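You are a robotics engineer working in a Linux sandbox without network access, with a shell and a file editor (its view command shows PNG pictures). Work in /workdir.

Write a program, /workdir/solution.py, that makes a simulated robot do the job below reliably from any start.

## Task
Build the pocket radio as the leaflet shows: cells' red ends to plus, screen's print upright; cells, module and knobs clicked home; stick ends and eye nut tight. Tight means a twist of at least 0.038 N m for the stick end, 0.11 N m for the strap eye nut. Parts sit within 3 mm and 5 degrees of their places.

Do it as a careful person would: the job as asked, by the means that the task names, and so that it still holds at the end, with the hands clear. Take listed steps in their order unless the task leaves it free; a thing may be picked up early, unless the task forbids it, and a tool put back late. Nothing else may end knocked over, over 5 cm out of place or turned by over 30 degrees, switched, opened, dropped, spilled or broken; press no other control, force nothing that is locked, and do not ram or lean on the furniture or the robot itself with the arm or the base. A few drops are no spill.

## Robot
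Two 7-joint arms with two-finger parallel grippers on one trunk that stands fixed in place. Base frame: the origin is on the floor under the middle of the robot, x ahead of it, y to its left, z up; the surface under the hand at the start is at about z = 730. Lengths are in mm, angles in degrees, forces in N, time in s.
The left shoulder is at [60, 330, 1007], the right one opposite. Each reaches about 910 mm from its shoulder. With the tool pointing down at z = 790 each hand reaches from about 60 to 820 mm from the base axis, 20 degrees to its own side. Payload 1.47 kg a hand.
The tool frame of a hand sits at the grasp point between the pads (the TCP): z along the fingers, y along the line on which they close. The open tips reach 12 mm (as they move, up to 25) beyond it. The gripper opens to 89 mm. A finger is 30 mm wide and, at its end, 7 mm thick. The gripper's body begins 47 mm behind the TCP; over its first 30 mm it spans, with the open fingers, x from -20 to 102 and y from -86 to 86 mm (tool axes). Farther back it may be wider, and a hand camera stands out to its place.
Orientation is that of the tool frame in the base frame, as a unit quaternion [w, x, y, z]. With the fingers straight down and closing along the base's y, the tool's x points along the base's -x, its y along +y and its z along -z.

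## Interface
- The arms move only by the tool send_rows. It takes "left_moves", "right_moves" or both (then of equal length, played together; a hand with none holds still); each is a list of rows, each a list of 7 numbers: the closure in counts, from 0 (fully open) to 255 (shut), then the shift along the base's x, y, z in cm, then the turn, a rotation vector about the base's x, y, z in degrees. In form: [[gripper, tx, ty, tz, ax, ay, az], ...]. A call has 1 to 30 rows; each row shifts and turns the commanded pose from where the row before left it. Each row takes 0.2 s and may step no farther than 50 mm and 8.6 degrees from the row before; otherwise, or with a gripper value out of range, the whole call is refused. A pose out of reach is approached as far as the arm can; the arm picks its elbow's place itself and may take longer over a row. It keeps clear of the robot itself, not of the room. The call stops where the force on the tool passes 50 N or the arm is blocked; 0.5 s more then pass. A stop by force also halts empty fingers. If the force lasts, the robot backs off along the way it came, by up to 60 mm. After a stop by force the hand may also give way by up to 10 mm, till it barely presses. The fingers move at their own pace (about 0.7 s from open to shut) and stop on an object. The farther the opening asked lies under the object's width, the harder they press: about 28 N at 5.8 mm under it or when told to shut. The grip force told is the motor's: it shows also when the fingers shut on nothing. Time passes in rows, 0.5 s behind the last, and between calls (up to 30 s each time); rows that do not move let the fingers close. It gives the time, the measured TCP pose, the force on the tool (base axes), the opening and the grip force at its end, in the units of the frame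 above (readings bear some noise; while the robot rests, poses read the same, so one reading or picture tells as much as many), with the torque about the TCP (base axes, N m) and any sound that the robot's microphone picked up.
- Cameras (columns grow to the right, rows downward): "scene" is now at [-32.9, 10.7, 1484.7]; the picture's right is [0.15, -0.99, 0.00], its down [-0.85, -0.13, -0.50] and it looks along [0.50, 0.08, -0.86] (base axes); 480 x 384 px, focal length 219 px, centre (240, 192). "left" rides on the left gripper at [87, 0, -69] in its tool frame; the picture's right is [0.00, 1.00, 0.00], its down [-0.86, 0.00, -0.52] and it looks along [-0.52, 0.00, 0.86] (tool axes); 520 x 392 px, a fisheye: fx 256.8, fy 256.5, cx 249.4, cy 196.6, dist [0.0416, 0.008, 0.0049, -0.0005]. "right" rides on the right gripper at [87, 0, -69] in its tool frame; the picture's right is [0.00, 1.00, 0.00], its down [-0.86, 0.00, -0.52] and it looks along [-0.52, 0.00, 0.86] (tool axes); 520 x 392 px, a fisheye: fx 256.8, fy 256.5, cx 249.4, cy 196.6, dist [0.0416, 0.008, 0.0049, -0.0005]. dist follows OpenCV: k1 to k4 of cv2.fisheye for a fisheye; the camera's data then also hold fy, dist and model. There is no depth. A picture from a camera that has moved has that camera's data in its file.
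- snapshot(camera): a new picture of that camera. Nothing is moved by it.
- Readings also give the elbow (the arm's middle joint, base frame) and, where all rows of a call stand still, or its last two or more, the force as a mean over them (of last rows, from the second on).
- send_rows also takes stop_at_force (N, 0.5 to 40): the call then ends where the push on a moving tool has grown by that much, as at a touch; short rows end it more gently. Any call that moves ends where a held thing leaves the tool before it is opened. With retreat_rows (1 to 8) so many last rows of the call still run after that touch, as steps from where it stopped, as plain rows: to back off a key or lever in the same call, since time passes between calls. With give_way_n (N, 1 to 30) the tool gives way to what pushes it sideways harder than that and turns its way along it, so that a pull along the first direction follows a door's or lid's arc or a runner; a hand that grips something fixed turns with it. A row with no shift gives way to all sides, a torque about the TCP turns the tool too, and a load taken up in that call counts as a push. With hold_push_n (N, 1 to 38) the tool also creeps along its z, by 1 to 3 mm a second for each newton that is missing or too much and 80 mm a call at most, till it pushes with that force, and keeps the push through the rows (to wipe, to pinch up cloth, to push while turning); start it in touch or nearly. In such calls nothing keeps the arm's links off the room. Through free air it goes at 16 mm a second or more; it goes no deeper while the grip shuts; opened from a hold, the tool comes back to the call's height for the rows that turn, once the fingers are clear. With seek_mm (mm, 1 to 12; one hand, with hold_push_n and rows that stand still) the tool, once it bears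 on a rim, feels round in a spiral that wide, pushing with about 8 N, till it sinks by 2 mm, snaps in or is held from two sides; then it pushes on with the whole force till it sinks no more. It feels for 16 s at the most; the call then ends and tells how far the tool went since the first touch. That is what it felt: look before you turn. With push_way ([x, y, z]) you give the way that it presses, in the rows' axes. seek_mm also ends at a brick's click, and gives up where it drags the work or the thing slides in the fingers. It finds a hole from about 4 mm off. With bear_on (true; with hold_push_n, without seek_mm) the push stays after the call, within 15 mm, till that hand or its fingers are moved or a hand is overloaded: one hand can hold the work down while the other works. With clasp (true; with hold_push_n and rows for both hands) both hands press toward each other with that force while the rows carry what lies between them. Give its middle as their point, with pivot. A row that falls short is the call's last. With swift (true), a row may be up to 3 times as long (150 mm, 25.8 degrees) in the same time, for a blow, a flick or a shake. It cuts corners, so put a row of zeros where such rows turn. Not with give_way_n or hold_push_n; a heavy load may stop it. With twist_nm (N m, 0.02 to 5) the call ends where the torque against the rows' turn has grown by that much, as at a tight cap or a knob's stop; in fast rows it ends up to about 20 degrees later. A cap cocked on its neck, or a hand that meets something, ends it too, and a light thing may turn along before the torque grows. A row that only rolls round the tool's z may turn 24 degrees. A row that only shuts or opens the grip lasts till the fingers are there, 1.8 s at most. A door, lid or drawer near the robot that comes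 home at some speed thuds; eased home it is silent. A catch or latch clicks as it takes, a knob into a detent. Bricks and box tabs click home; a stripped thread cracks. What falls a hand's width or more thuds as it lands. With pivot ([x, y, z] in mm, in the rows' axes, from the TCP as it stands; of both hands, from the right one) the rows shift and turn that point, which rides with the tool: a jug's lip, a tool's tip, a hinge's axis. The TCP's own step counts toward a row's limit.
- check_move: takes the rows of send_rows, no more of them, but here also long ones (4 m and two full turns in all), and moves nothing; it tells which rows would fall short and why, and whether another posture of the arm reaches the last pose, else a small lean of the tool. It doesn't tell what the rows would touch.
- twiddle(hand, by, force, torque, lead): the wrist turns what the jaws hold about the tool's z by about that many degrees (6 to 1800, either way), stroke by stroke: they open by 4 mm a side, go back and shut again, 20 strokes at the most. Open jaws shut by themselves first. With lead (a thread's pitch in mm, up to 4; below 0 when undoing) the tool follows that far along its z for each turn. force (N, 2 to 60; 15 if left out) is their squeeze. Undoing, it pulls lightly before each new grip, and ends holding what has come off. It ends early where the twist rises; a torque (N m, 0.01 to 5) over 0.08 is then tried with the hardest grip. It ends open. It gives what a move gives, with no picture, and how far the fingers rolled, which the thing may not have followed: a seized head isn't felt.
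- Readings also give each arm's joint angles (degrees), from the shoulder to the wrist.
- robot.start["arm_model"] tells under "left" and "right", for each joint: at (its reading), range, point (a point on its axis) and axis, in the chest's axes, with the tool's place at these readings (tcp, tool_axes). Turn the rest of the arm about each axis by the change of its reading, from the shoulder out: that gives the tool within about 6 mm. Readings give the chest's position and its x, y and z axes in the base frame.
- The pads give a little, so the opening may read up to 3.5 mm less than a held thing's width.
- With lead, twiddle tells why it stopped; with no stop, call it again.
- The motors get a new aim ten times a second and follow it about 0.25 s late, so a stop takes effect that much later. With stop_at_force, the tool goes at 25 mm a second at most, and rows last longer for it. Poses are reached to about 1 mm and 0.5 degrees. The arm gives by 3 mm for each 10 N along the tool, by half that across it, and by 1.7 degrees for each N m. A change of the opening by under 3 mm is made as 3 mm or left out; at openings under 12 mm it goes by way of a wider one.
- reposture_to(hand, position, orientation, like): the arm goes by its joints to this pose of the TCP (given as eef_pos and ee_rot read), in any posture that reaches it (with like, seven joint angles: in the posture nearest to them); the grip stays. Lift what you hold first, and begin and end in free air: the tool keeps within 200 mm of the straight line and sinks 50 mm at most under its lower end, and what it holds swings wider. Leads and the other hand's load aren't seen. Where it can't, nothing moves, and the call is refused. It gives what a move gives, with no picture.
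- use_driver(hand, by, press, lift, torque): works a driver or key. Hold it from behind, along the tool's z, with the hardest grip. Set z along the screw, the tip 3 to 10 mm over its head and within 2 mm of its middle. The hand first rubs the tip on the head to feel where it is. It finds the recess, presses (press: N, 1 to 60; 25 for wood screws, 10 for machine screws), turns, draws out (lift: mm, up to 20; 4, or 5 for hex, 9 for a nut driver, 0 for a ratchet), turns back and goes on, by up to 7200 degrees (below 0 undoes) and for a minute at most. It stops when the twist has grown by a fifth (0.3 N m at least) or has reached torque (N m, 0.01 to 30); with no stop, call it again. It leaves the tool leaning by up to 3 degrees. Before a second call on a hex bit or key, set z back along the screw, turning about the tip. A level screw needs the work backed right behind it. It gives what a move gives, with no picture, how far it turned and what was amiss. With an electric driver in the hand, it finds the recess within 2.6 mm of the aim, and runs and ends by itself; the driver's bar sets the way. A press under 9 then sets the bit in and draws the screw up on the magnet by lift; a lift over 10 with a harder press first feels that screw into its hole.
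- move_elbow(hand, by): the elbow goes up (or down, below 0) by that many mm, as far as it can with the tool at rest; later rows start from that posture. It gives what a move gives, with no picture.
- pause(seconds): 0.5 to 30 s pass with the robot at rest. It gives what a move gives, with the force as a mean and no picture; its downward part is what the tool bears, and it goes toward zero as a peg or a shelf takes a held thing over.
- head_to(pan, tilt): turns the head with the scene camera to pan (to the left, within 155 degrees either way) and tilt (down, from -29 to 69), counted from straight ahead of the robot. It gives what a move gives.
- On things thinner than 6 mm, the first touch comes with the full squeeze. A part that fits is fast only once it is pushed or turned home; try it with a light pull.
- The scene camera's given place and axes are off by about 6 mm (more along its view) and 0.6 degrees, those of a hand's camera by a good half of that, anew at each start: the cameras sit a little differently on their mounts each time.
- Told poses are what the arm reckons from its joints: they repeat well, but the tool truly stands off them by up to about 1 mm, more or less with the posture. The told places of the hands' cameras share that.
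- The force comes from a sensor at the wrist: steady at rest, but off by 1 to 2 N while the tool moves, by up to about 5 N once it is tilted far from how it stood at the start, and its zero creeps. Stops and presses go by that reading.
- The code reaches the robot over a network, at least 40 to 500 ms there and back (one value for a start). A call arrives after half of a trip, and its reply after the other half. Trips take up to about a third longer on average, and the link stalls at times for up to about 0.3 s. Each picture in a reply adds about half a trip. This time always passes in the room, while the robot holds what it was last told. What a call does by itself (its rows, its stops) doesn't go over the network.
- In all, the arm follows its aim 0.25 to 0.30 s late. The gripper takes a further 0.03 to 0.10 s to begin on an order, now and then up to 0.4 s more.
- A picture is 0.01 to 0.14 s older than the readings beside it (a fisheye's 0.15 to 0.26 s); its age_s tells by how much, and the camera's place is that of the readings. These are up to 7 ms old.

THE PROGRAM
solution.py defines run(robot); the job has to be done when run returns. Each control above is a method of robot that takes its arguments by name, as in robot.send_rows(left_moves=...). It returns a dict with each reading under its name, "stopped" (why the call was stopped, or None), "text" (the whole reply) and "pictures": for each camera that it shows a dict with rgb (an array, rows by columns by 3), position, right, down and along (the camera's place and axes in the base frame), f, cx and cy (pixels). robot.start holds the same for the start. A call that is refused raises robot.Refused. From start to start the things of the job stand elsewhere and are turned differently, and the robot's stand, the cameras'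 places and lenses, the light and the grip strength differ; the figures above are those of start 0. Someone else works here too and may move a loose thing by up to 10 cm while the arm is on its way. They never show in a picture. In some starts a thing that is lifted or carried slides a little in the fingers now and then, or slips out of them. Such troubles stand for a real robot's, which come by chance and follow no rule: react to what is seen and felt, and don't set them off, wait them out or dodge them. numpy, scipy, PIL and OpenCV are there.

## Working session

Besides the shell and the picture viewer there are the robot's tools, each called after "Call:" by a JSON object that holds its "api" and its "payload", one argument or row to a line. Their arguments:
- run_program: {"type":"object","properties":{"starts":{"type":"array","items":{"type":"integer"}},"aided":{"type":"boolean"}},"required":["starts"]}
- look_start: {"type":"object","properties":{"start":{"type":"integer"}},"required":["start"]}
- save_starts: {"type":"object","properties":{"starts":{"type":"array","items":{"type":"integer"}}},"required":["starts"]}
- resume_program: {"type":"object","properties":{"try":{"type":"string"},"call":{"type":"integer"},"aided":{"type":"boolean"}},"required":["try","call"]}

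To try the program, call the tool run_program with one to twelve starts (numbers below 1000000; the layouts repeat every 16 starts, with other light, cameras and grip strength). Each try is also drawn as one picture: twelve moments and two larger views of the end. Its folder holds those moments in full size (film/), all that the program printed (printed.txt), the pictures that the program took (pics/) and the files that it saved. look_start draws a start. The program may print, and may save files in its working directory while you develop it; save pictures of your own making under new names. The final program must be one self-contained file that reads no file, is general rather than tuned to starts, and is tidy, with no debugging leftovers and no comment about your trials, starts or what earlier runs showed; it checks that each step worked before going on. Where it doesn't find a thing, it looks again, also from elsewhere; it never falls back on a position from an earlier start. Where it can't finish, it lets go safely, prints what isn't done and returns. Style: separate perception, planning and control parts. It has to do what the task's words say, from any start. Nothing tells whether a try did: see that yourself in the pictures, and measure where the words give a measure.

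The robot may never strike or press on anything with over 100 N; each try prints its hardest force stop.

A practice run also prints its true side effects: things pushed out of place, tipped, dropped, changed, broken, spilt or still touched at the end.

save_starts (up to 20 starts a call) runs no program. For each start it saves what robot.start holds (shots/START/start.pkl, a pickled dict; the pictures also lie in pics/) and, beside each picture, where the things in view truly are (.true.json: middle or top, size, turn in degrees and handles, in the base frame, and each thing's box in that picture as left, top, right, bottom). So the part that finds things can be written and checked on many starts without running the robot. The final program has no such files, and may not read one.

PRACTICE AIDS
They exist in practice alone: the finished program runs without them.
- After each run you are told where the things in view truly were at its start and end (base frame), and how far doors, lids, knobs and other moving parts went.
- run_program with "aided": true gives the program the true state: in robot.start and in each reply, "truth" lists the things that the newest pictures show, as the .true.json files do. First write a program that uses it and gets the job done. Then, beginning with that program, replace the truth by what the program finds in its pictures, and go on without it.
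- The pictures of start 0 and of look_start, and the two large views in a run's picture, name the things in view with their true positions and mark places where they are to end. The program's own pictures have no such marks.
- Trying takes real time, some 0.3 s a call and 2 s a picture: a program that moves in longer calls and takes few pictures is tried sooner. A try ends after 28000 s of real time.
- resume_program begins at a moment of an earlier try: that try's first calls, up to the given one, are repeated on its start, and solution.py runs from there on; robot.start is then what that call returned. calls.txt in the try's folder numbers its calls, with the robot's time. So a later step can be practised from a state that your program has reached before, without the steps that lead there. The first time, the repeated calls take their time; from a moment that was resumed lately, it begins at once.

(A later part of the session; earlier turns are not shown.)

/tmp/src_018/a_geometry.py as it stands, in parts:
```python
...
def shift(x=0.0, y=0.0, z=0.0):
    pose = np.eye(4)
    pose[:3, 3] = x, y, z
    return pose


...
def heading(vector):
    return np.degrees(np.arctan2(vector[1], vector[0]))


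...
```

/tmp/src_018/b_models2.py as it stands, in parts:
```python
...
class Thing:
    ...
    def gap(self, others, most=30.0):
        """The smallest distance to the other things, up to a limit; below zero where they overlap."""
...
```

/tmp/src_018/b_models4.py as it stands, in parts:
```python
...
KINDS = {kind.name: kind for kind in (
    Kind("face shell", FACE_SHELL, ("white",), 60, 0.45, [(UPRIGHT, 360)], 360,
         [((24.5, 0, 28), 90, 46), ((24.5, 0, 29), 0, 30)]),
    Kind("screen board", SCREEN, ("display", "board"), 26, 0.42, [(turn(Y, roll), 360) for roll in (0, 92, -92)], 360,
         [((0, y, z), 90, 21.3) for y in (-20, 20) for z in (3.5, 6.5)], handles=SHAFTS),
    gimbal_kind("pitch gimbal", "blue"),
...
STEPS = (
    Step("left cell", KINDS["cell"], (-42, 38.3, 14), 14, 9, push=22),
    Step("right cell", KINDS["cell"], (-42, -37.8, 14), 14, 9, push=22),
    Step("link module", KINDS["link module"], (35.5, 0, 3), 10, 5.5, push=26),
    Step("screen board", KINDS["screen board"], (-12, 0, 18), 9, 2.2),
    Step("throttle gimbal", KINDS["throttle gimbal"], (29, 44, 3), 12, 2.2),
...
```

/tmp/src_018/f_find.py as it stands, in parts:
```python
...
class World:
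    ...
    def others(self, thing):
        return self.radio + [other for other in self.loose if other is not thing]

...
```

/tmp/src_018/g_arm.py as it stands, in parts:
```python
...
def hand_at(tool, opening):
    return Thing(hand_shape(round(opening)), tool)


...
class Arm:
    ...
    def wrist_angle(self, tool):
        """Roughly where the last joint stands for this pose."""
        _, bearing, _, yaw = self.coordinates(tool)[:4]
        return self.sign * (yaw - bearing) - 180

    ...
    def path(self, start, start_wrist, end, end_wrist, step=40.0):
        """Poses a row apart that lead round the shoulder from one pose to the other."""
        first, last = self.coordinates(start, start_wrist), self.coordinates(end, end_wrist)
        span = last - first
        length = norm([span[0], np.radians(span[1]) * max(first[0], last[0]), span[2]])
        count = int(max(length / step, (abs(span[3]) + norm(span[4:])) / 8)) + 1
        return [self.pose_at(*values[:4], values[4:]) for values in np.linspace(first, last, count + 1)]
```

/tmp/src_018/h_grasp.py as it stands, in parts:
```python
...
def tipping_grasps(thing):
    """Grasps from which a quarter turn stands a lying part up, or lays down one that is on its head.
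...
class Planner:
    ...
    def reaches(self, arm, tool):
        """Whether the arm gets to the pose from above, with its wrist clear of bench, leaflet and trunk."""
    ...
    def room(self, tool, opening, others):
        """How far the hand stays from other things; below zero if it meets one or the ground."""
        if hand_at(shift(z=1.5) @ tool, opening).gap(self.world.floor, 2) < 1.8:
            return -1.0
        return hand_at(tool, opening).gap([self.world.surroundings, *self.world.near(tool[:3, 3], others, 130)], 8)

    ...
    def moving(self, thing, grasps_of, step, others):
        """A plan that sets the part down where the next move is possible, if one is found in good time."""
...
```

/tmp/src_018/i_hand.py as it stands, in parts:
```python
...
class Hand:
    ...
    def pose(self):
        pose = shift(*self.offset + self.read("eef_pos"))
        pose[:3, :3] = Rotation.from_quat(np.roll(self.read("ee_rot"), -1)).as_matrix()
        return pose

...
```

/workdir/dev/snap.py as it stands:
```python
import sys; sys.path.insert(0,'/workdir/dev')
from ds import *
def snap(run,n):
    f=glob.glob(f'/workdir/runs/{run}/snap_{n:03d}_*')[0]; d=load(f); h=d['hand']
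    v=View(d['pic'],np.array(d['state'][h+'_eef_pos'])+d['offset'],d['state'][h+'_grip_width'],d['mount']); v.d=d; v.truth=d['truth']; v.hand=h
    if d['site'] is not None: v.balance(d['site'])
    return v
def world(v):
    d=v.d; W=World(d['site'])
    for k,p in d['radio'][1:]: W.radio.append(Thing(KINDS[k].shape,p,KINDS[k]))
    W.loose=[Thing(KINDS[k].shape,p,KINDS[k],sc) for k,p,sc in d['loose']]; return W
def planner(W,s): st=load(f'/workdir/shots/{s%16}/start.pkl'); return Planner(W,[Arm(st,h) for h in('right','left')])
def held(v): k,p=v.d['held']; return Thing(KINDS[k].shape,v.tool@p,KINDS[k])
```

View /workdir/runs/018_start57/film.png

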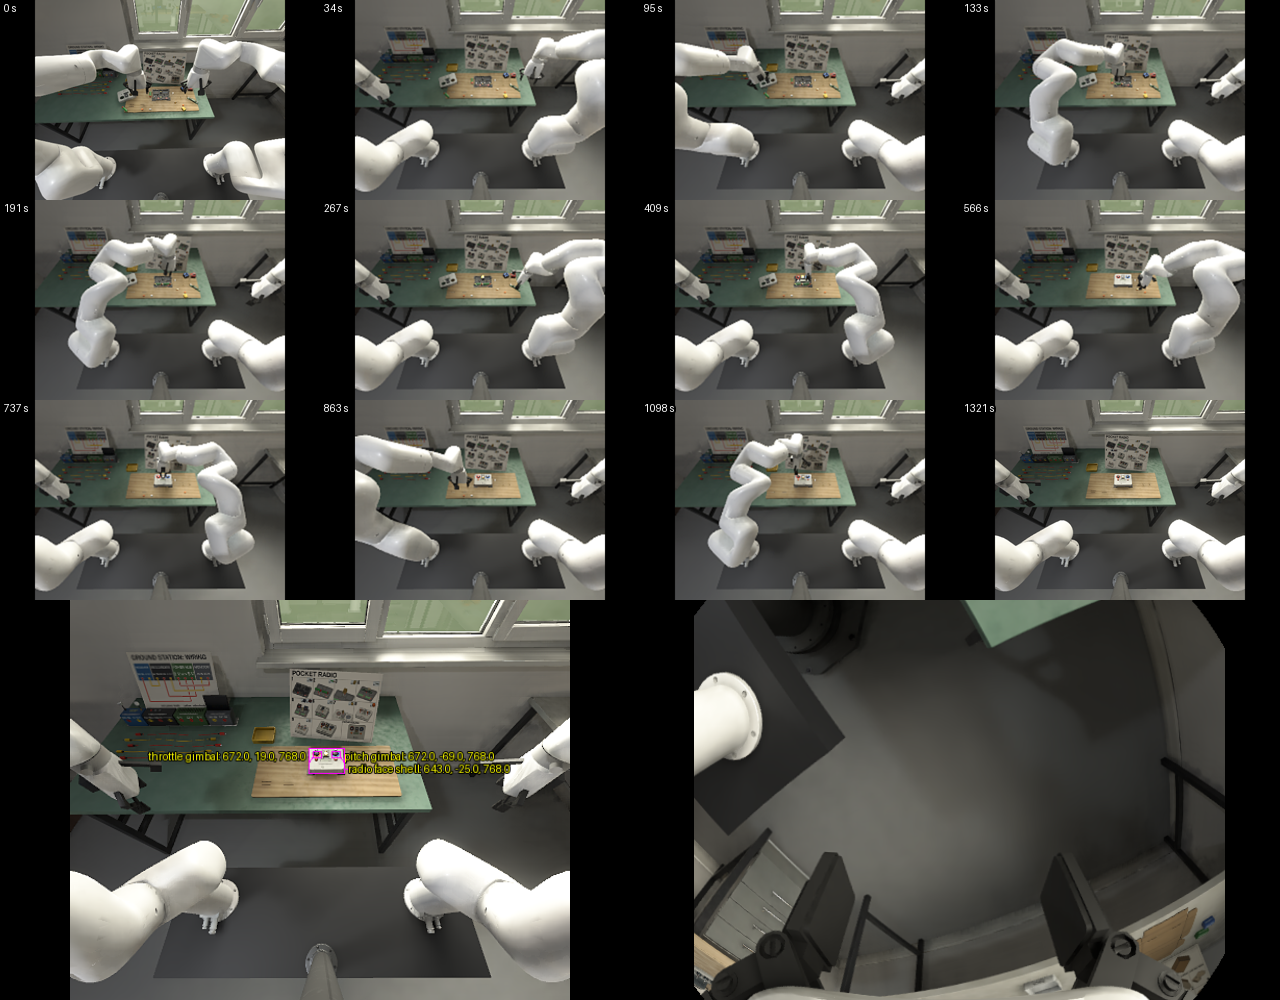

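```bash
cd /workdir && for s in 50 53 59; do echo "--- $s"; grep -B7 -A5 "fell short" runs/018_start$s/log.txt | cut -c1-190; done
```

```text
--- 50
482 #299       height 0.2 [ 0.5 -0. ]
497 #308      confirm p61 d [ 0.5 -0.6  0. ] [ 0.1 -0.1 -0.3] face shell [443.4 -25.9 768. ] y-1 t0 sc0.95
497 #308 == step eye nut
507 #316 EYE NUT p63 eye nut [ 439.9 -264.1  748.2] y119 t93 sc0.64
519 #321     hover p64 [-0.2 -0.5 -0. ] eye nut [ 439.7 -264.6  748.2] y120 t93 sc0.67
526 #326       align [ 0.3 -0.1  1. ] [ 0.2 -0.1  0.2]
527 #327     took right move open +14 w 24.0 off [ 0.4  3.9 -1.3] [ 27.  33. -11. 108.  -5.  77. 170.]
529 #328 !!! the arm fell short
536 #331       send 3 at [446.2, -258.8, 770.9] F [-0.2, 0.0, 0.2] T [-0.01, 0.0, 0.03] w 24.0   stopped in row 10 (right hand): TOUCH
551 #340 EYE NUT p66 eye nut [ 440.6 -263.4  748.7] y118 t92 sc0.68
559 #345     hover p67 [0.2 0.2 0. ] eye nut [ 440.8 -263.2  748.7] y119 t92 sc0.70
563 #347     took right move open +14 w 24.3 off [ 0.3 -0.3 -0.2] [ 119.  -28. -116.  168.   14.  -34.  -49.]
570 #350       send 3 at [483.3, -265.9, 770.9] F [-0.2, 0.1, 0.8] T [-0.03, 0.0, -0.02] w 24.3   stopped in row 11 (right hand): TOUCH
--- 53
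475 #316       height 0.7 [-0. -0.]
485 #325      confirm p66 d [-0.2  0.3  0.4] [0.2 0.  0.1] face shell [492.1  25.7 768.4] y-0 t0 sc0.95
485 #325 == step eye nut
492 #331 EYE NUT p68 eye nut [299.2 303.5 737.1] y-79 t112 sc0.68
501 #336     hover p69 [-0.9 -0.4 -0. ] eye nut [298.3 303.  737.1] y-76 t112 sc0.61
509 #342       align [ 0.3 -0.3 -0.5] [-0.5  0.  -0.5]
510 #343     took left move open +14 w 18.4 off [ 1.1  0.5 -3.7] [  6. -18.  -1. 177.   1.  20.   1.]
512 #344 !!! the arm fell short
518 #347       send 3 at [287.2, 305.7, 761.5] F [-0.2, 0.0, 1.6] T [0.02, -0.05, 0.01] w 18.4   stopped in row 9 (left hand): TOUCH
530 #356 EYE NUT p71 eye nut [294.4 304.4 738.3] y-69 t102 sc0.75
538 #361     hover p72 [-0.4  0.   0. ] eye nut [294.  304.5 738.3] y-75 t102 sc0.79
546 #366       align [0.2 0.9 0.2] [ 0.1  0.2 -0.5]
546 #367     took left move open +14 w 25.6 off [-0.  -0.9 -0.3] [  6. -17.   1. 177.   0.  20.  12.]
--- 59
532 #350       send 1.5 at [515.8, -25.6, 802.0] F [0.6, -1.2, 0.1] T [-0.06, -0.26, -0.68] w 46.1   
532 #350       height -1.7 [3.4 0. ]
546 #359      confirm p76 d [3.3 0.8 0.2] [-0.1 -0.2  0.4] face shell [492.8 -24.4 768.2] y1 t0 sc0.96
546 #359 == step eye nut
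553 #365 EYE NUT p78 eye nut [283.3 273.9 738. ] y-64 t112 sc0.78
562 #370     hover p79 [0.5 0.9 0. ] eye nut [283.8 274.8 738. ] y-63 t112 sc0.74
568 #374 !!! the fingers closed to 13.3 mm instead of 26
572 #376 !!! the arm didn't get all the way (it fell short)
581 #383 EYE NUT p81 eye nut [285.1 267.8 737.2] y-75 t116 sc0.81
590 #388     hover p82 [ 0.9  0.4 -0. ] eye nut [286.  268.2 737.2] y-74 t116 sc0.77
596 #392     took left move open +14 w 18.4 off [ 2.2 -1.  -3.7] [ 14. -16.   1. 176.   1.  20.  14.]
598 #393 !!! the arm fell short
604 #396       send 3 at [286.0, 269.0, 761.6] F [-0.2, 0.7, 1.7] T [-0.1, 0.03, 0.01] w 18.4   stopped in row 10 (left hand): TOUCH
616 #405 EYE NUT p84 eye nut [278.9 269.5 737.3] y-69 t104 sc0.78
621 #408     hover p85 [ 1.1 -1.1 -0. ] eye nut [280.  268.4 737.3] y-66 t104 sc0.68
629 #414       align [-0.6 -0.5 -0.6] [ 0.1 -0.   0.1]
630 #415     took left move open +10 w 16.0 off [1.7 0.1 0.3] [ -6. -10.  26. 166.  -4.  36. -45.]
```

```bash
cd /workdir && sed -n '/== step face/,/== step left knob/p' runs/018_start52/log.txt | cut -c1-175 | grep -v twid; echo; sed -n '/== step face/,/== step eye/p' runs/018_start57/log.txt | cut -c1-175
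```

```text
409 #273 == step face shell
421 #281 FACE SHELL p57 face shell [524.8 250.5 760. ] y55 t0 sc0.97
430 #286     hover p58 [0.1 0.2 0. ] face shell [524.9 250.7 760. ] y55 t0 sc0.94
438 #292       align [-0.1  0.2  0.6] [0.2 0.2 0.1]
440 #293     took left build open +14 w 46.0 off [-0.3 -0.4 -0.7] [  8.  18.  -1. 126.   0.  36. -28.]
444 #296      in_hand p59 [ 1.3 -0.4  0.6] face shell [543.9  24.  801.7] y-0 t0 sc0.90
444 #296      track p59 d [-0.   2.1  0. ] [-0. -0.  0.] shell [542.9  26.9 767.8] y-0 t0 sc0.00
444 #296      track p59 d [-0.1  1.   0. ] [ 0.   0.  -0.2] shell [551.6  25.8 767.8] y-2 t0 sc0.79
448 #299       send 3 at [575.0, 25.9, 823.8] F [-0.1, -0.6, 0.1] T [0.07, -0.03, 0.02] w 46.0   stopped in row 4 (left hand): TOUCH
448 #299       height 23.1 [0.1 0.4]
453 #300       send 3 at [575.1, 26.0, 823.8] F [0.4, 0.6, 2.5] T [0.06, 0.06, -0.01] w 46.0   
453 #300       height 23.1 [0.3 0.6]
453 #301      in_hand p60 [ 0.1 -0.   0. ] face shell [551.9  26.4 791.1] y-3 t0 sc0.89
453 #301       height 23.1 [0.3 0.6]
454 #303      in_hand p61 [ 0.2  0.  -0.1] face shell [552.   25.9 800.8] y-3 t0 sc0.90
454 #303      track p61 d [ 0.  -1.3 -0. ] [ 0. -0.  1.] shell [551.5  24.6 767.8] y-1 t0 sc0.82
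459 #307       send 3 at [574.6, 24.8, 824.0] F [0.0, -0.1, 0.4] T [0.0, -0.02, 0.0] w 46.0   stopped in row 4 (left hand): TOUCH
459 #307       height 23.3 [-0.   0.2]
464 #308       send 3 at [574.6, 25.2, 824.0] F [0.4, -0.6, 2.6] T [0.07, 0.01, 0.0] w 46.0   
464 #308       height 23.3 [-0.   0.6]
464 #309      in_hand p62 [-0.  0.  0.] face shell [551.5  25.2 791.3] y-2 t1 sc0.89
464 #309       height 23.3 [-0.   0.7]
465 #311      in_hand p63 [ 0.  0. -0.] face shell [551.3  24.8 799.9] y-2 t1 sc0.89
465 #311      track p63 d [-0.  -0.1 -0. ] [ 0.  -0.   0.5] shell [551.5  24.4 767.8] y-1 t0 sc0.77
470 #315       align [ 0.3 -0.8 -0.5] [ 0.2 -0.1  0.1]
471 #316       send 3 at [574.7, 24.5, 824.0] F [-0.2, -0.2, 0.3] T [0.05, -0.02, -0.01] w 46.0   stopped in row 4 (left hand): TOUCH
471 #316       height 23.3 [ 0.1 -0.2]
476 #317       send 3 at [575.0, 24.9, 823.9] F [0.5, 0.0, 2.5] T [0.04, -0.02, 0.0] w 46.0   
476 #317       height 23.1 [0.6 0.1]
476 #318      in_hand p64 [-0.1  0.1  0.1] face shell [552.   24.6 791.2] y-1 t1 sc0.88
476 #318       height 23.2 [0.6 0.1]
477 #320      in_hand p65 [-0.  0. -0.] face shell [551.7  24.3 800.9] y-1 t1 sc0.89
477 #320      track p65 d [-0.2  0.5  0. ] [ 0.  -0.   0.9] shell [551.3  25.  767.8] y0 t0 sc0.00
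477 #320      track p65 d [0.  1.9 0. ] [-0.   0.  -0.1] shell [542.8  26.4 767.8] y-3 t0 sc0.00
483 #325       send 3 at [574.5, 25.1, 824.0] F [-0.1, -0.4, 0.2] T [0.03, -0.05, 0.0] w 46.0   stopped in row 4 (left hand): TOUCH
483 #325       height 23.2 [0.1 0.4]
488 #326       send 3 at [574.7, 25.0, 824.0] F [0.6, 0.1, 2.5] T [0.06, 0.0, -0.02] w 46.0   
488 #326       height 23.2 [0.3 0.3]
488 #327      in_hand p66 [-0.   0.   0.1] face shell [551.7  24.7 791.3] y-1 t1 sc0.89
488 #327       height 23.3 [0.3 0.3]
489 #329      in_hand p67 [ 0.  0. -0.] face shell [551.   25.2 800.3] y-1 t1 sc0.90
489 #329      track p67 d [0.1 0.2 0. ] [ 0.  -0.   0.3] shell [551.6  24.6 767.8] y-1 t0 sc0.72
494 #333       align [-1.   0.7  0.3] [ 0.2 -0.3 -0.3]
495 #334       send 3 at [574.1, 25.5, 824.0] F [0.0, -0.7, 0.3] T [0.07, -0.03, 0.0] w 46.0   stopped in row 4 (left hand): TOUCH
495 #334       height 23.2 [-0.4  0.5]
500 #335       send 3 at [574.3, 25.7, 824.0] F [0.8, 0.1, 2.4] T [0.07, 0.02, -0.01] w 46.0   
500 #335       height 23.2 [-0.2  0.7]
517 #336       send 8 4 at [574.7, 26.2, 823.7] F [-1.9, -0.4, 8.7] T [0.03, 0.21, -0.01] w 46.0   
519 #337       send 1.5 at [574.9, 28.0, 824.2] F [-0.1, -0.6, 0.6] T [0.05, -0.04, 0.01] w 46.0   
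519 #337       height 23.3 [0.7 2.9]
519 #338      in_hand p68 [-0.  0.  0.] face shell [552.1  27.6 791.3] y-1 t1 sc0.89
519 #338       height 23.3 [0.7 2.9]
520 #339 !!! the part didn't go into its seat
528 #342       send 3 at [540.2, 270.6, 793.1] F [-0.1, -0.5, 0.2] T [0.08, -0.18, 0.0] w 46.0   stopped in row 11 (left hand): TOUCH
539 #351 FACE SHELL p70 face shell [525.9 251.4 760. ] y55 t0 sc0.97
548 #356     hover p71 [0.1 0.2 0. ] face shell [525.9 251.6 760. ] y55 t0 sc0.94
555 #361     took left build open +14 w 46.0 off [ 0.1 -1.3 -0.2] [  7.  18.  -0. 125.   0.  37. -28.]
560 #364      in_hand p72 [1.4 0.3 0.2] face shell [552.2  24.4 801.9] y-1 t0 sc0.90
560 #364      track p72 d [-0.   0.1  0. ] [ 0.  -0.   0.3] shell [551.6  24.8 767.8] y-0 t0 sc0.00
560 #364      track p72 d [-0.3  1.5  0. ] [-0.   0.  -0.4] shell [544.4  26.2 767.8] y-3 t0 sc0.79
566 #369       send 3 at [568.2, 24.5, 823.7] F [-0.1, -0.6, 0.1] T [0.06, -0.05, 0.01] w 46.0   stopped in row 4 (left hand): TOUCH
566 #369       height 23.3 [ 0.3 -0. ]
571 #370       send 3 at [567.6, 24.6, 812.5] F [-0.8, 0.2, 1.9] T [0.13, 0.07, 0.0] w 46.0   
571 #370       height 12.1 [-0.3  0.2]
571 #371      in_hand p73 [0.1 0.1 0.1] face shell [544.2  26.4 780.2] y-3 t0 sc0.88
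571 #371       height 12.2 [-0.2  0.3]
572 #373      in_hand p74 [-0.  0. -0.] face shell [544.1  26.5 799.9] y-3 t0 sc0.89
572 #373      track p74 d [-0.3 -0.6 -0. ] [ 0. -0.  1.] shell [544.1  25.6 767.8] y-2 t0 sc0.77
577 #377       align [ 0.8 -0.2 -0. ] [-0.1  0.4  0.3]
584 #382       send 3 at [567.3, 24.3, 803.6] F [-0.4, -0.5, -0.1] T [0.06, 0.02, 0.02] w 46.0   stopped in row 3 (left hand): TOUCH
584 #382       height 3.2 [-0.1 -0.2]
588 #383       send 3 at [567.6, 24.4, 803.7] F [-0.2, 0.6, 2.5] T [0.14, 0.13, -0.02] w 46.0   
588 #383       height 3.3 [0.2 0.1]
588 #384      in_hand p75 [-0.  0.  0.] face shell [544.4  25.7 771.3] y-2 t0 sc0.88
588 #384       height 3.3 [0.2 0.1]
590 #386      in_hand p76 [-0. -0.  0.] face shell [544.   25.3 801.4] y-2 t0 sc0.89
590 #386      track p76 d [-0.4 -0.3  0. ] [ 0. -0.  1.] shell [543.6  25.4 767.8] y-1 t0 sc0.77
594 #390       align [-0.5  0.6 -0.5] [-0.1  0.  -0.2]
601 #395       send 3 at [566.1, 24.1, 802.6] F [-0.4, -1.2, 0.0] T [0.04, 0.0, 0.15] w 46.0   stopped in row 3 (left hand): TOUCH
601 #395       height 2.0 [-0.5 -0.3]
606 #396       send 3 at [566.3, 24.4, 800.8] F [0.3, -3.1, 1.7] T [-0.07, 0.21, 0.2] w 46.0   
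606 #396       height 0.3 [-0.5 -0.3]
616 #405      confirm p78 d [-0.7  0.1 -0.1] [ 0.3 -0.3  0.2] face shell [542.8  25.4 767.9] y-1 t0 sc0.95
616 #405 == step eye nut
623 #411 EYE NUT p80 eye nut [373.1 139.3 749.2] y84 t90 sc0.71
634 #416     hover p81 [-0.   0.1 -0. ] eye nut [373.1 139.3 749.2] y84 t90 sc0.70
638 #418     took left move open +14 w 16.0 off [ 0.4 -0.2 -0.6] [ 37.   4. -10. 153.  40.  23.  75.]
642 #420       send at [398.8, 153.8, 857.2] F [-0.4, -0.3, 0.2] T [0.05, -0.05, 0.02] w 0.0   stopped in row 9 (left hand): the held thing left the tool; the commanded pose i
642 #420 !!! the part slipped out of the fingers
653 #428 EYE NUT p83 eye nut [410.2 168.7 749. ] y78 t88 sc0.79
662 #433     hover p84 [ 1.4  0.2 -0. ] eye nut [411.6 168.9 749. ] y80 t88 sc0.79
666 #435       send 4 at [408.4, 168.5, 771.5] F [-0.4, -0.9, 0.8] T [0.12, -0.06, 0.05] w 37.6   stopped in row 10 (left hand): TOUCH
668 #437     took left move open +14 w 24.4 off [ 0.1  0.1 -1. ] [-85. -18. 107. 163. -34. -17.  50.]
676 #440       send 3 at [511.1, 170.5, 771.8] F [-0.3, -0.4, 0.0] T [0.06, -0.03, 0.0] w 24.4   stopped in row 11 (left hand): TOUCH
688 #449 EYE NUT p86 eye nut [506.2 170.8 748.6] y91 t88 sc0.75
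696 #454     hover p87 [ 0.5  0.  -0. ] eye nut [506.7 170.8 748.6] y86 t88 sc0.68
700 #456     took left move open +14 w 24.8 off [-0.1  0.5 -1. ] [13. 46.  3. 84.  7. 86. 15.]
708 #459       send 3 at [557.0, 185.0, 771.2] F [0.0, -0.3, 0.1] T [0.03, -0.02, -0.01] w 24.8   stopped in row 11 (left hand): TOUCH
720 #468 EYE NUT p89 eye nut [562.4 185.4 749. ] y88 t88 sc0.75
729 #473     hover p90 [ 0.3 -1.4  0. ] eye nut [562.8 184.  749. ] y88 t88 sc0.77
737 #479       align [ 0.4 -0.3  0.7] [0.  0.1 0.1]
738 #480     took left move open +14 w 16.0 off [-0.   2.3 -1.2] [  8.  27.   3. 118.  23.  36.  80.]
741 #481       send 15 at [565.1, 195.7, 779.6] F [0.2, -0.6, 0.6] T [0.08, 0.0, 0.0] w 0.0   stopped in row 6 (left hand): the held thing left the tool; the commanded pose is
741 #481 !!! the part slipped out of the fingers
754 #490 EYE NUT p92 eye nut [554.2 182.7 749.2] y89 t90 sc0.69
762 #495     hover p93 [ 0.4  0.5 -0. ] eye nut [554.5 183.2 749.2] y88 t90 sc0.77
766 #497       send 4 at [555.4, 193.1, 769.2] F [-0.1, -0.4, 0.1] T [0.02, -0.02, -0.01] w 30.4   stopped in row 10 (left hand): TOUCH
769 #499     took left move open +14 w 16.0 off [ 1.6  0.6 -1.6] [  8.  25.   3. 120.  24.  34.  80.]
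772 #501       send at [554.8, 194.0, 859.0] F [0.1, -0.5, -0.1] T [0.05, 0.03, -0.01] w 0.0   stopped in row 5 (left hand): the held thing left the tool; the commanded pose i
772 #501 !!! the part slipped out of the fingers
784 #509 EYE NUT p95 eye nut [526.3 192.4 747.2] y52 t91 sc0.80
795 #514     hover p96 [-0.2 -0.5 -0. ] eye nut [526.2 191.9 747.2] y49 t91 sc0.78
798 #515       send 4 at [524.8, 193.7, 769.8] F [0.0, -0.1, 0.6] T [0.05, -0.02, -0.03] w 38.0   stopped in row 11 (left hand): TOUCH
800 #517     took left move open +14 w 24.4 off [ 0.3  0.1 -1.3] [ 23.  39.  -4.  95.  -6.  73. 164.]
816 #521       send 3 at [535.5, 201.4, 768.2] F [0.2, -0.4, 0.4] T [0.02, 0.0, -0.01] w 24.4   stopped in row 11 (left hand): TOUCH
826 #530 EYE NUT p98 eye nut [543.5 201.7 748. ] y91 t89 sc0.79
834 #535     hover p99 [ 1.3 -0.2  0. ] eye nut [544.8 201.5 748. ] y90 t89 sc0.77
842 #541       align [-0.7 -0.   0.3] [ 0.3  0.1 -0.3]
843 #542     took left move open +14 w 24.8 off [ 0.8  0.4 -0.4] [ 30.  21. -22. 135. -67.  -1.  80.]
851 #545       send 3 at [570.0, 196.9, 770.2] F [0.0, -0.2, 0.4] T [0.02, -0.04, -0.02] w 24.8   stopped in row 11 (left hand): TOUCH
863 #554 EYE NUT p101 eye nut [566.2 198.3 748.1] y57 t90 sc0.80
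870 #559     hover p102 [-1.3  0.5  0. ] eye nut [564.9 198.7 748.1] y53 t90 sc0.70
879 #565       align [-0.2 -0.5 -0.5] [0.2 0.1 0. ]
880 #566     took left move open +14 w 24.4 off [-1.2  0.6  0.5] [ 18.  39.  -2.  94.  -5.  68. -14.]
887 #569       send 3 at [523.3, 206.7, 767.6] F [0.1, -0.4, 0.0] T [0.05, 0.0, -0.01] w 24.4   stopped in row 11 (left hand): TOUCH
898 #578 EYE NUT p104 eye nut [536.5 198.8 747.9] y60 t90 sc0.77
905 #583     hover p105 [-0.4 -0.7 -0. ] eye nut [536.1 198.1 747.9] y54 t90 sc0.79
912 #588       align [-0.6 -0.3  0.2] [-0.1  0.1  0.1]
913 #589     took left move open +14 w 24.4 off [-0.3  1.4 -0.2] [  17.   20.    6.  131.  101.    3. -109.]
921 #592       send 3 at [560.8, 231.2, 771.7] F [-0.1, -0.3, -0.6] T [0.05, -0.01, -0.01] w 24.4   stopped in row 11 (left hand): TOUCH
932 #601 EYE NUT p107 eye nut [550.5 230.6 749.2] y92 t90 sc0.72
941 #606     hover p108 [ 0.5 -0.4 -0. ] eye nut [551.  230.3 749.2] y89 t90 sc0.71
950 #613     took left move open +14 w 16.0 off [-0.9  0.5 -0.1] [  3.  23.   3. 123.  25.  34.  77.]
964 #617       send 3 at [583.1, 233.2, 764.5] F [0.0, -0.1, 0.7] T [-0.01, 0.01, 0.0] w 16.0   stopped in row 11 (left hand): TOUCH
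974 #626 EYE NUT p110 eye nut [578.4 215.4 752.9] y51 t0 sc0.83
982 #631     hover p111 [-0.3 -0.   0. ] eye nut [578.  215.4 752.9] y55 t0 sc0.74
990 #636       align [ 0.4 -0.8 -0.5] [ 0.   0.2 -0.2]
991 #637     took left build open +14 w 16.4 off [-0.7  0.2  0.5] [ 14.  28.  -1. 114.   1.  38.  93.]
998 #640      in_hand p112 [-0.   0.  -3.2] eye nut [552.9  25.1 814.2] y-91 t0 sc0.69
998 #640      track p112 d [-0.  0.  0.] [0.  0.  0.3] face shell [543.6  25.4 768. ] y-1 t0 sc0.92
1001 #642       send 3 at [552.5, 25.6, 826.3] F [-0.3, -1.0, -0.6] T [0.06, 0.01, -0.02] w 16.0   stopped in row 3 (left hand): TOUCH
1001 #642       height 8.7 [-0.1 -0.4]
1005 #643       send 3 at [552.9, 25.4, 824.2] F [-0.9, 0.0, 4.1] T [0.06, 0.06, 0.0] w 16.0   
1005 #643       height 6.6 [ 0.3 -0.5]
1022 #644       send 8 4 at [553.9, 23.5, 824.2] F [-11.0, 9.4, 11.2] T [0.29, 0.22, 0.01] w 16.0   
1024 #645       send 1.5 at [553.8, 23.5, 824.2] F [-6.4, 6.0, 0.9] T [0.24, 0.13, 0.0] w 16.0   
1024 #645       height 6.6 [ 0.8 -2.1]
1024 #646      in_hand p113 [ 0.   0.  -0.1] eye nut [553.5  23.1 805.4] y-91 t1 sc0.73
1024 #646       height 6.5 [ 0.8 -2.1]
1202 #664      track p115 d [-0.5 -0.1  0. ] [ 0.  -0.   0.8] face shell [543.1  25.2 768. ] y0 t0 sc0.95
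1202 #664      confirm p115 d [-0.1 -0.2 -0.2] [2.2 2.2 0.4] eye nut [552.4  24.6 798.7] y0 t3 sc0.70
1202 #664 == step left knob

423 #266 == step face shell
434 #274 FACE SHELL p57 face shell [645.4 299.  759.5] y-160 t6 sc0.95
440 #277     hover p58 [ 0.3 -0.2  0. ] face shell [645.7 298.8 759.5] y-160 t6 sc0.90
444 #279     took left build open +14 w 45.9 off [ 0.1 -0.1 -0.2] [ 10.  31. -10. 105.  16.  45. -79.]
452 #282      in_hand p59 [ 1.5 -0.7  0.2] face shell [644.3 -25.2 802. ] y-0 t0 sc0.88
452 #282      track p59 d [ 0.4 -0.2  0. ] [-0.  -0.  -0.2] shell [642.9 -24.7 767.8] y-0 t0 sc0.68
452 #282      track p59 d [ 0.2 -0.9  0. ] [0.  0.  0.2] shell [639.2 -25.4 767.8] y2 t0 sc0.85
455 #285       send 3 at [662.8, -23.4, 823.6] F [1.0, 0.4, 0.5] T [-0.08, 0.11, 0.0] w 45.9   stopped in row 4 (left hand): TOUCH
455 #285       height 23.3 [ 0.1 -0.1]
460 #286       send 3 at [662.3, -23.6, 823.6] F [1.4, 0.4, 2.7] T [-0.05, 0.06, 0.0] w 45.9   
460 #286       height 23.3 [-0.4 -0.3]
460 #287      in_hand p60 [ 0.  -0.   0.1] face shell [638.9 -25.7 791.3] y2 t1 sc0.88
460 #287       height 23.3 [-0.4 -0.3]
461 #289      in_hand p61 [-0. -0.  0.] face shell [638.5 -25.5 801. ] y2 t1 sc0.89
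461 #289      track p61 d [-0.2  0.2  0. ] [-0.  -0.  -0.9] shell [639.  -25.2 767.8] y1 t0 sc0.77
464 #291       send 3 at [662.9, -23.6, 823.6] F [0.7, 0.0, 0.2] T [-0.04, 0.08, 0.01] w 45.9   stopped in row 4 (left hand): TOUCH
464 #291       height 23.2 [ 0.6 -0.2]
469 #292       send 3 at [664.8, -23.2, 816.6] F [5.5, -0.2, 0.9] T [-0.04, 0.04, 0.01] w 45.9   
469 #292       height 16.1 [2.8 0. ]
469 #293      in_hand p62 [-0.1  0.   0.1] face shell [641.6 -25.1 784.2] y1 t1 sc0.87
469 #293       height 16.1 [2.7 0. ]
470 #295      in_hand p63 [-0.1  0.1  0. ] face shell [639.3 -25.6 800.4] y1 t1 sc0.89
470 #295      track p63 d [-0.1  0.   0. ] [-0.  -0.  -0.7] shell [638.9 -25.2 767.8] y0 t0 sc0.82
473 #297       send 3 at [662.3, -23.7, 823.6] F [0.7, 0.4, 0.6] T [-0.08, 0.11, 0.01] w 45.9   stopped in row 4 (left hand): TOUCH
473 #297       height 23.2 [ 0.1 -0.1]
478 #298       send 3 at [662.6, -23.8, 823.6] F [1.5, 0.4, 2.7] T [-0.1, 0.07, 0.0] w 45.9   
478 #298       height 23.2 [ 0.5 -0.3]
478 #299      in_hand p64 [-0.1  0.   0.1] face shell [639.3 -25.3 791.3] y1 t1 sc0.88
478 #299       height 23.2 [ 0.4 -0.3]
479 #301      in_hand p65 [ 0.  -0.  -0.1] face shell [639.3 -25.1 799.3] y1 t1 sc0.89
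479 #301      track p65 d [-0.1  0.4  0. ] [-0.  -0.  -0.5] shell [638.8 -24.8 767.8] y-0 t0 sc0.84
484 #305       send 3 at [662.3, -23.9, 823.9] F [0.6, 0.1, 0.5] T [-0.02, 0.05, 0.0] w 45.9   stopped in row 4 (left hand): TOUCH
484 #305       height 23.3 [ 0.6 -0.5]
489 #306       send 3 at [664.6, -23.7, 815.1] F [4.9, -0.2, 0.8] T [-0.03, -0.03, 0.01] w 45.9   
489 #306       height 14.3 [ 3.3 -0.4]
489 #307      in_hand p66 [-0.1  0.   0.1] face shell [641.8 -25.1 782.4] y0 t1 sc0.87
489 #307       height 14.4 [ 3.3 -0.4]
490 #309      in_hand p67 [-0.1  0.  -0. ] face shell [639.2 -25.3 799.9] y0 t1 sc0.89
490 #309      track p67 d [ 0.  -0.3  0. ] [-0.  -0.  -0.5] shell [638.8 -25.1 767.8] y-1 t0 sc0.89
495 #313       align [ 0.3 -0.2  0.5] [ 0.3  0.1 -0.3]
497 #315       send 3 at [662.3, -25.0, 823.4] F [0.4, 0.3, 1.4] T [-0.06, 0.13, 0.01] w 45.9   stopped in row 3 (left hand): TOUCH
497 #315       height 23.0 [ 0.2 -0.6]
502 #316       send 3 at [662.2, -24.7, 823.4] F [0.0, 1.0, 2.8] T [-0.11, 0.1, -0.01] w 45.9   
502 #316       height 23.0 [ 0.1 -0.3]
509 #317       send 8 4 at [666.5, -24.4, 800.8] F [-0.1, 1.0, 0.7] T [-0.1, 0.1, 0.01] w 45.9   stopped in row 8 (left hand): it sank and bears again, or is held from two sid
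510 #318       send 1.5 at [666.6, -24.4, 800.8] F [0.3, 0.4, 0.3] T [-0.07, 0.08, 0.01] w 45.9   
510 #318       height 0.3 [ 4.6 -0.5]
524 #327      confirm p69 d [ 4.2 -0.8 -0.2] [ 0.2 -0.2  0.3] face shell [642.9 -26.  767.8] y-0 t0 sc0.96
524 #327 !!! the part isn't seen in its place
537 #335      track p71 d [-1.  -0.9  0. ] [ 0.  -0.   0.2] shell [637.8 -25.9 767.8] y-0 t0 sc0.66
537 #335      track p71 d [ 1.9 -1.1  0. ] [ 0.  -0.  -0.1] shell [644.2 -26.2 767.8] y-1 t0 sc0.90
537 #335 FACE SHELL p71 face shell [643.3 -25.7 768.1] y-1 t0 sc0.88
550 #341      confirm p73 d [-0.9 -0.1 -0. ] [-0.1 -0.2  0. ] face shell [643.2 -26.2 768. ] y-1 t0 sc0.96
550 #341 == step eye nut
```

```bash
cd /workdir && for r in runs/018_* runs/016_*; do grep -B4 "slipped" $r/log.txt | grep -E "took|left the tool" | cut -c1-120 | sed "s#^#${r:5:3}_${r: -2} #"; done; echo; for r in runs/018_*; do echo -n "${r: -2}: "; sed -n '/== step face/,/== step eye/p' $r/log.txt | grep -E "height|confirm" | awk '{printf "%s ", ($3=="height")? $4 : "| "$6$7$8$9}'; echo; done
```

```text
018_51 1152 #545     took left move open +14 w 8.4 off [ 0.  -1.2 -7.2] [ 18.   3.   2. 151.  -1.  26. 116.]
018_51 1277 #614     took left build open +14 w 12.5 off [ 0.8  0.3 -0.1] [ 14.   9.   4. 144.  -2.  27. 142.]
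018_52 638 #418     took left move open +14 w 16.0 off [ 0.4 -0.2 -0.6] [ 37.   4. -10. 153.  40.  23.  75.]
018_52 642 #420       send at [398.8, 153.8, 857.2] F [-0.4, -0.3, 0.2] T [0.05, -0.05, 0.02] w 0.0   stopped in row 9 (left ha
018_52 738 #480     took left move open +14 w 16.0 off [-0.   2.3 -1.2] [  8.  27.   3. 118.  23.  36.  80.]
018_52 741 #481       send 15 at [565.1, 195.7, 779.6] F [0.2, -0.6, 0.6] T [0.08, 0.0, 0.0] w 0.0   stopped in row 6 (left han
018_52 769 #499     took left move open +14 w 16.0 off [ 1.6  0.6 -1.6] [  8.  25.   3. 120.  24.  34.  80.]
018_52 772 #501       send at [554.8, 194.0, 859.0] F [0.1, -0.5, -0.1] T [0.05, 0.03, -0.01] w 0.0   stopped in row 5 (left ha
018_53 1128 #597     took left move open +14 w 12.4 off [-0.3  0.9 -0. ] [ 30.  -0. -12. 160.  47.  12.  98.]
018_53 1139 #600       send at [444.9, 250.4, 787.5] F [0.1, 0.5, 0.0] T [0.01, 0.0, 0.01] w 0.0   stopped in row 12 (left hand
018_56 488 #333     took right move open +14 w 25.3 off [-0.5 -0.5 -0.4] [ 17.  24.   1. 122.  -1.  34. -16.]
018_56 491 #335       send at [486.3, -179.6, 847.9] F [-0.4, 0.1, 0.2] T [0.02, -0.09, 0.02] w 0.0   stopped in row 5 (right h
018_58 125 #68     took left build open +14 w 18.0 off [ 0.1  0.1 -0.4] [  4.  -5.   0. 162.   0.  23.  -0.]
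018_58 129 #70       send at [406.2, 273.8, 857.6] F [-0.1, 0.2, 0.2] T [-0.04, 0.0, -0.01] w 0.0   stopped in row 5 (left hand
018_59 1218 #641     took left move open +14 w 17.7 off [ 0.1 -0.1 -0.2] [ 26.  10.   2. 144.  -1.  27.  18.]
018_59 1222 #643       send at [444.7, 119.4, 806.6] F [1.0, 0.6, 0.0] T [-0.1, 0.12, 0.01] w 0.0   stopped in row 6 (left hand
016_40 259 #180     took right builds open +14 w 21.1 off [-0.5  0.1 -0.9] [  20.   15.   -9.  136.    4.   30. -102.]
016_40 262 #182       send at [530.6, -180.3, 857.3] F [-0.4, 0.5, 0.0] T [-0.05, -0.07, -0.01] w 0.0   stopped in row 5 (right
016_41 742 #456     took right builds open +14 w 30.1 off [-0.6 -0.6 -0.4] [ 36.  22.  -2. 119.  -4.  34. 127.]
016_41 746 #458       send at [526.8, -37.8, 858.0] F [-0.1, -0.3, 0.2] T [0.04, -0.04, -0.01] w 0.0   stopped in row 4 (right 
016_41 1139 #685     took right builds open +14 w 46.1 off [ 0.4 -0.1 -0.2] [  32.   22.    0.  120.   -6.   34. -145.]
016_41 1149 #688       send at [650.5, -33.2, 857.4] F [-0.3, -0.5, 0.1] T [0.07, -0.06, -0.03] w 0.0   stopped in row 4 (right

50: 0.2 | [0.5-0.60. 
51: 0.4 | [0.6-0.4-0. 
52: 23.1 23.1 23.1 23.3 23.3 23.3 23.3 23.1 23.2 23.2 23.2 23.3 23.2 23.2 23.3 23.3 23.3 12.1 12.2 3.2 3.3 3.3 2.0 0.3 | [-0.70.1-0.1][ 
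53: 0.7 | [-0.20.30.4][0.2 
54: 0.4 | [0.40.1-0.3] 
55: 0.2 | [0.6-0.10.1] 
56: 23.4 12.3 12.4 3.0 2.6 2.8 0.8 | [-0.7-0.20.4][ 
57: 23.3 23.3 23.3 23.2 16.1 16.1 23.2 23.2 23.2 23.3 14.3 14.4 23.0 23.0 0.3 | [4.2-0.8-0.2] | [-0.9-0.1-0.] 
58: 22.9 22.9 22.9 12.4 12.3 12.4 12.4 12.4 12.4 2.9 -0.1 | [0.80.10.] 
59: 23.1 22.9 22.9 23.0 12.5 12.6 23.0 13.5 13.6 22.7 14.2 14.3 23.0 17.0 -1.7 | [3.30.80.2][-0.1 
```

```bash
cd /workdir && export OMP_NUM_THREADS=1 && cat > /tmp/t5.py <<'EOF'
import sys; sys.path.insert(0,'/workdir/dev')
from snap import *
import time
K=KINDS['eye nut']
for n in (81,84,87,90,96,99,102,105,108):
    v=snap('018_start52',n); W=world(v); P=planner(W,52); t=[t for t in W.loose if t.kind is K][0]; o=W.others(t)
    g=tipping_grasps(t)
    print(n,t.middle.round(),'hd %.0f'%heading(t.pose[:3,2]),[(round(w,1),round(hand_at(shift(z=1.5)@a,w+14).gap(W.floor,2),1),round(P.room(a,w+14,o),1),round(P.room(a,w+7,o),1),[int(P.reaches(r,a)) for r in P.arms],round(P.arms[1].wrist_angle(a))) for a,w in g], P.moving(t,tipping_grasps,STEPS[7],o) is not None)
print([(t.kind.name,t.middle.round()) for t in W.loose])
EOF
python3 /tmp/t5.py
```

```text
81 [373. 139. 749.] hd 84 [(np.float64(16.4), 2, 8, 8, [1, 1], 114)] True
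84 [410. 169. 749.] hd 78 [(np.float64(16.4), np.float64(0.1), -1.0, 8, [1, 1], 101)] False
87 [506. 171. 749.] hd 91 [(np.float64(16.3), np.float64(2.0), 8, -1.0, [0, 1], 110)] False
90 [562. 185. 749.] hd 88 [(np.float64(16.3), 2, 8, 8, [0, 1], 103)] True
96 [526. 192. 747.] hd 52 [(np.float64(16.4), np.float64(0.9), -1.0, -1.0, [0, 1], 67)] False
99 [544. 202. 748.] hd 91 [(np.float64(16.4), np.float64(1.5), -1.0, -1.0, [0, 1], 105)] False
102 [566. 198. 748.] hd 57 [(np.float64(16.3), np.float64(1.8), -1.0, -1.0, [0, 1], 70)] False
105 [536. 199. 748.] hd 60 [(np.float64(16.4), np.float64(1.6), -1.0, -1.0, [0, 1], 74)] False
108 [550. 231. 749.] hd 92 [(np.float64(16.4), 2, 8, 8, [0, 1], 102)] True
[('knob', array([ 450., -186.,  747.])), ('knob', array([525., -83., 747.])), ('stick end', array([350., 346., 736.])), ('eye nut', array([550., 231., 749.])), ('stick end', array([368.,  89., 747.]))]
```

```bash
cd /workdir && for s in 50 51 53 54 55 56 58 59; do echo "--- $s $(grep -E '^[0-9]+ #[0-9]+ cal' runs/018_start$s/log.txt | awk '{print $4,$5,$6,$7,$8}' | tr '\n' ' ')"; grep -B3 "== step face" runs/018_start$s/log.txt | grep track | cut -c10-120;  sed -n '/== step face/,/== step eye/p' runs/018_start$s/log.txt | grep -E "track|confirm|in_hand" | cut -c10-120 | awk 'NR<=4 || /confirm/'; done
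```

```text
--- 50 [442.8 -24.9 741. ] -0.09 [442.6 -24.6 741. ] -0.49 
     track p55 d [-0.2 -0.5  0. ] [0.  0.  0.1] shell [442.6 -25.3 767.8] y-0 t0 sc0.81
     in_hand p59 [1.4 0.2 0.3] face shell [443.3 -25.4 801.6] y-0 t1 sc0.91
     track p59 d [0.4 0.1 0. ] [-0.  -0.  -0.5] shell [442.9 -25.2 767.8] y-1 t0 sc0.83
     confirm p61 d [ 0.5 -0.6  0. ] [ 0.1 -0.1 -0.3] face shell [443.4 -25.9 768. ] y-1 t0 sc0.95
--- 51 [493.1 -24.5 741. ] 0.01 [494.2 -24.6 741. ] -0.15 
     track p60 d [ 0.  -0.8 -0. ] [ 0. -0. -0.] shell [492.7 -25.  767.8] y0 t0 sc0.78
     in_hand p64 [ 1.5  0.1 -0.1] face shell [494.2 -25.5 801. ] y-0 t1 sc0.87
     track p64 d [0.2 0.  0. ] [-0.  -0.  -0.4] shell [492.9 -25.  767.8] y-0 t0 sc0.85
     confirm p66 d [ 0.6 -0.4 -0. ] [ 0.1 -0.3 -0.1] face shell [493.4 -25.4 768. ] y-0 t0 sc0.96
--- 53 [492.8 25.3 741. ] -0.16 [492.8 25.3 741. ] -0.20 
     track p60 d [0.2 0.4 0. ] [ 0.   0.  -0.2] shell [492.3  25.4 767.8] y-0 t0 sc0.79
     in_hand p64 [ 1.5 -0.3  0.4] face shell [493.5  25.5 802.8] y0 t0 sc0.91
     track p64 d [-0.   1.9  0. ] [ 0.  -0.   0.6] shell [492.3  27.3 767.8] y0 t0 sc0.00
     track p64 d [0.1 2.  0. ] [ 0.   0.  -0.7] shell [487.   27.4 767.8] y1 t0 sc0.00
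     confirm p66 d [-0.2  0.3  0.4] [0.2 0.  0.1] face shell [492.1  25.7 768.4] y-0 t0 sc0.95
--- 54 [492.9 -25.5 741. ] 0.19 [493. -24.9 741. ] 0.04 
     track p63 d [-0.   0.8  0. ] [-0.  -0.   0.3] shell [492.2 -25.2 767.8] y0 t0 sc0.78
     in_hand p67 [ 1.5 -0.1 -2.7] face shell [493.5 -26.6 798.1] y1 t1 sc0.92
     track p67 d [0.1 0.5 0. ] [ 0.  -0.   0.4] shell [492.3 -24.7 767.8] y1 t0 sc0.00
     track p67 d [0.  1.4 0. ] [-0.  -0.   0.6] shell [501.1 -23.8 767.8] y-1 t0 sc0.00
     confirm p69 d [ 0.4  0.1 -0.3] [ 0.  -0.2 -0.1] face shell [492.6 -25.1 767.7] y0 t0 sc0.95
--- 55 [543. -24.2 741. ] -0.05 [543.9 -25.1 741. ] 0.08 
     track p55 d [ 0.2 -0.7  0. ] [ 0.  -0.  -0.1] shell [542.9 -24.5 767.8] y-0 t0 sc0.79
     in_hand p59 [1.5 0.3 0.2] face shell [544.4 -24.3 802.3] y0 t0 sc0.90
     track p59 d [ 0.1  0.7 -0. ] [ 0.  -0.  -0.1] shell [543.  -23.8 767.8] y-0 t0 sc0.00
     track p59 d [-0.1  1.1  0. ] [-0.  0. -0.] shell [537.5 -23.3 767.8] y2 t0 sc0.68
     confirm p61 d [ 0.6 -0.1  0.1] [ 0.2 -0.4 -0.1] face shell [543.3 -24.7 768.1] y-0 t0 sc0.95
--- 56 [591.8 24.6 741. ] 0.14 [593.3 25.3 741. ] -0.33 
     track p55 d [-0.5 -0.5  0. ] [0.  0.  0.1] shell [591.   24.6 767.8] y0 t0 sc0.80
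     in_hand p59 [ 1.4 -0.2  0.5] face shell [592.3  24.5 801.6] y1 t0 sc0.92
     track p59 d [0.2 0.6 0. ] [ 0. -0. -0.] shell [591.2  25.2 767.8] y0 t0 sc0.00
     track p59 d [-0.1  1.8  0. ] [-0.  -0.   0.3] shell [590.8  26.4 767.8] y3 t0 sc0.81
     in_hand p60 [ 0.1 -0.   0.1] face shell [591.3  25.5 780.4] y2 t0 sc0.90
     confirm p65 d [-0.7 -0.2  0.4] [ 0.2 -0.1  0.2] face shell [591.8  24.4 768.4] y-1 t0 sc0.95
--- 58 [542.5 75.6 741. ] -0.12 [543.2 74.8 741. ] -0.07 
     track p60 d [-0.1 -0.1  0. ] [ 0. -0.  0.] shell [542.2  76.2 767.8] y-0 t0 sc0.82
     in_hand p64 [ 1.6 -0.2 -0.1] face shell [543.2  76.2 801.4] y-0 t0 sc0.89
     track p64 d [ 0.1 -1.9  0. ] [-0.   0.   0.1] shell [542.4  74.3 767.8] y-0 t0 sc0.00
     track p64 d [-0.4 -0.7 -0. ] [-0.   0.   0.3] shell [547.1  75.4 767.8] y2 t0 sc0.85
     in_hand p65 [ 0.1 -0.   0.1] face shell [548.2  75.6 790.9] y2 t0 sc0.89
     confirm p72 d [0.8 0.1 0. ] [ 0.2 -0.3 -0.4] face shell [542.4  75.2 768. ] y1 t0 sc0.95
--- 59 [492.7 -24.7 741. ] 0.54 [493.1 -25.1 741. ] -0.00 
     track p62 d [0.3 0.7 0. ] [-0. -0. -0.] shell [492.6 -24.4 767.8] y0 t0 sc0.79
     in_hand p66 [ 1.5  0.2 -3.1] face shell [493.5 -24.2 799.6] y0 t0 sc0.90
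     track p66 d [-0.2 -0.3  0. ] [-0.   0.  -0.1] shell [492.4 -24.6 767.8] y-0 t0 sc0.00
     track p66 d [ 0.2 -1.4  0. ] [0.  0.  0.3] shell [489.4 -25.7 767.8] y2 t0 sc0.86
     in_hand p67 [ 0.1 -0.1  0. ] face shell [490.  -26.1 791. ] y2 t1 sc0.89
     confirm p76 d [3.3 0.8 0.2] [-0.1 -0.2  0.4] face shell [492.8 -24.4 768.2] y1 t0 sc0.96
```

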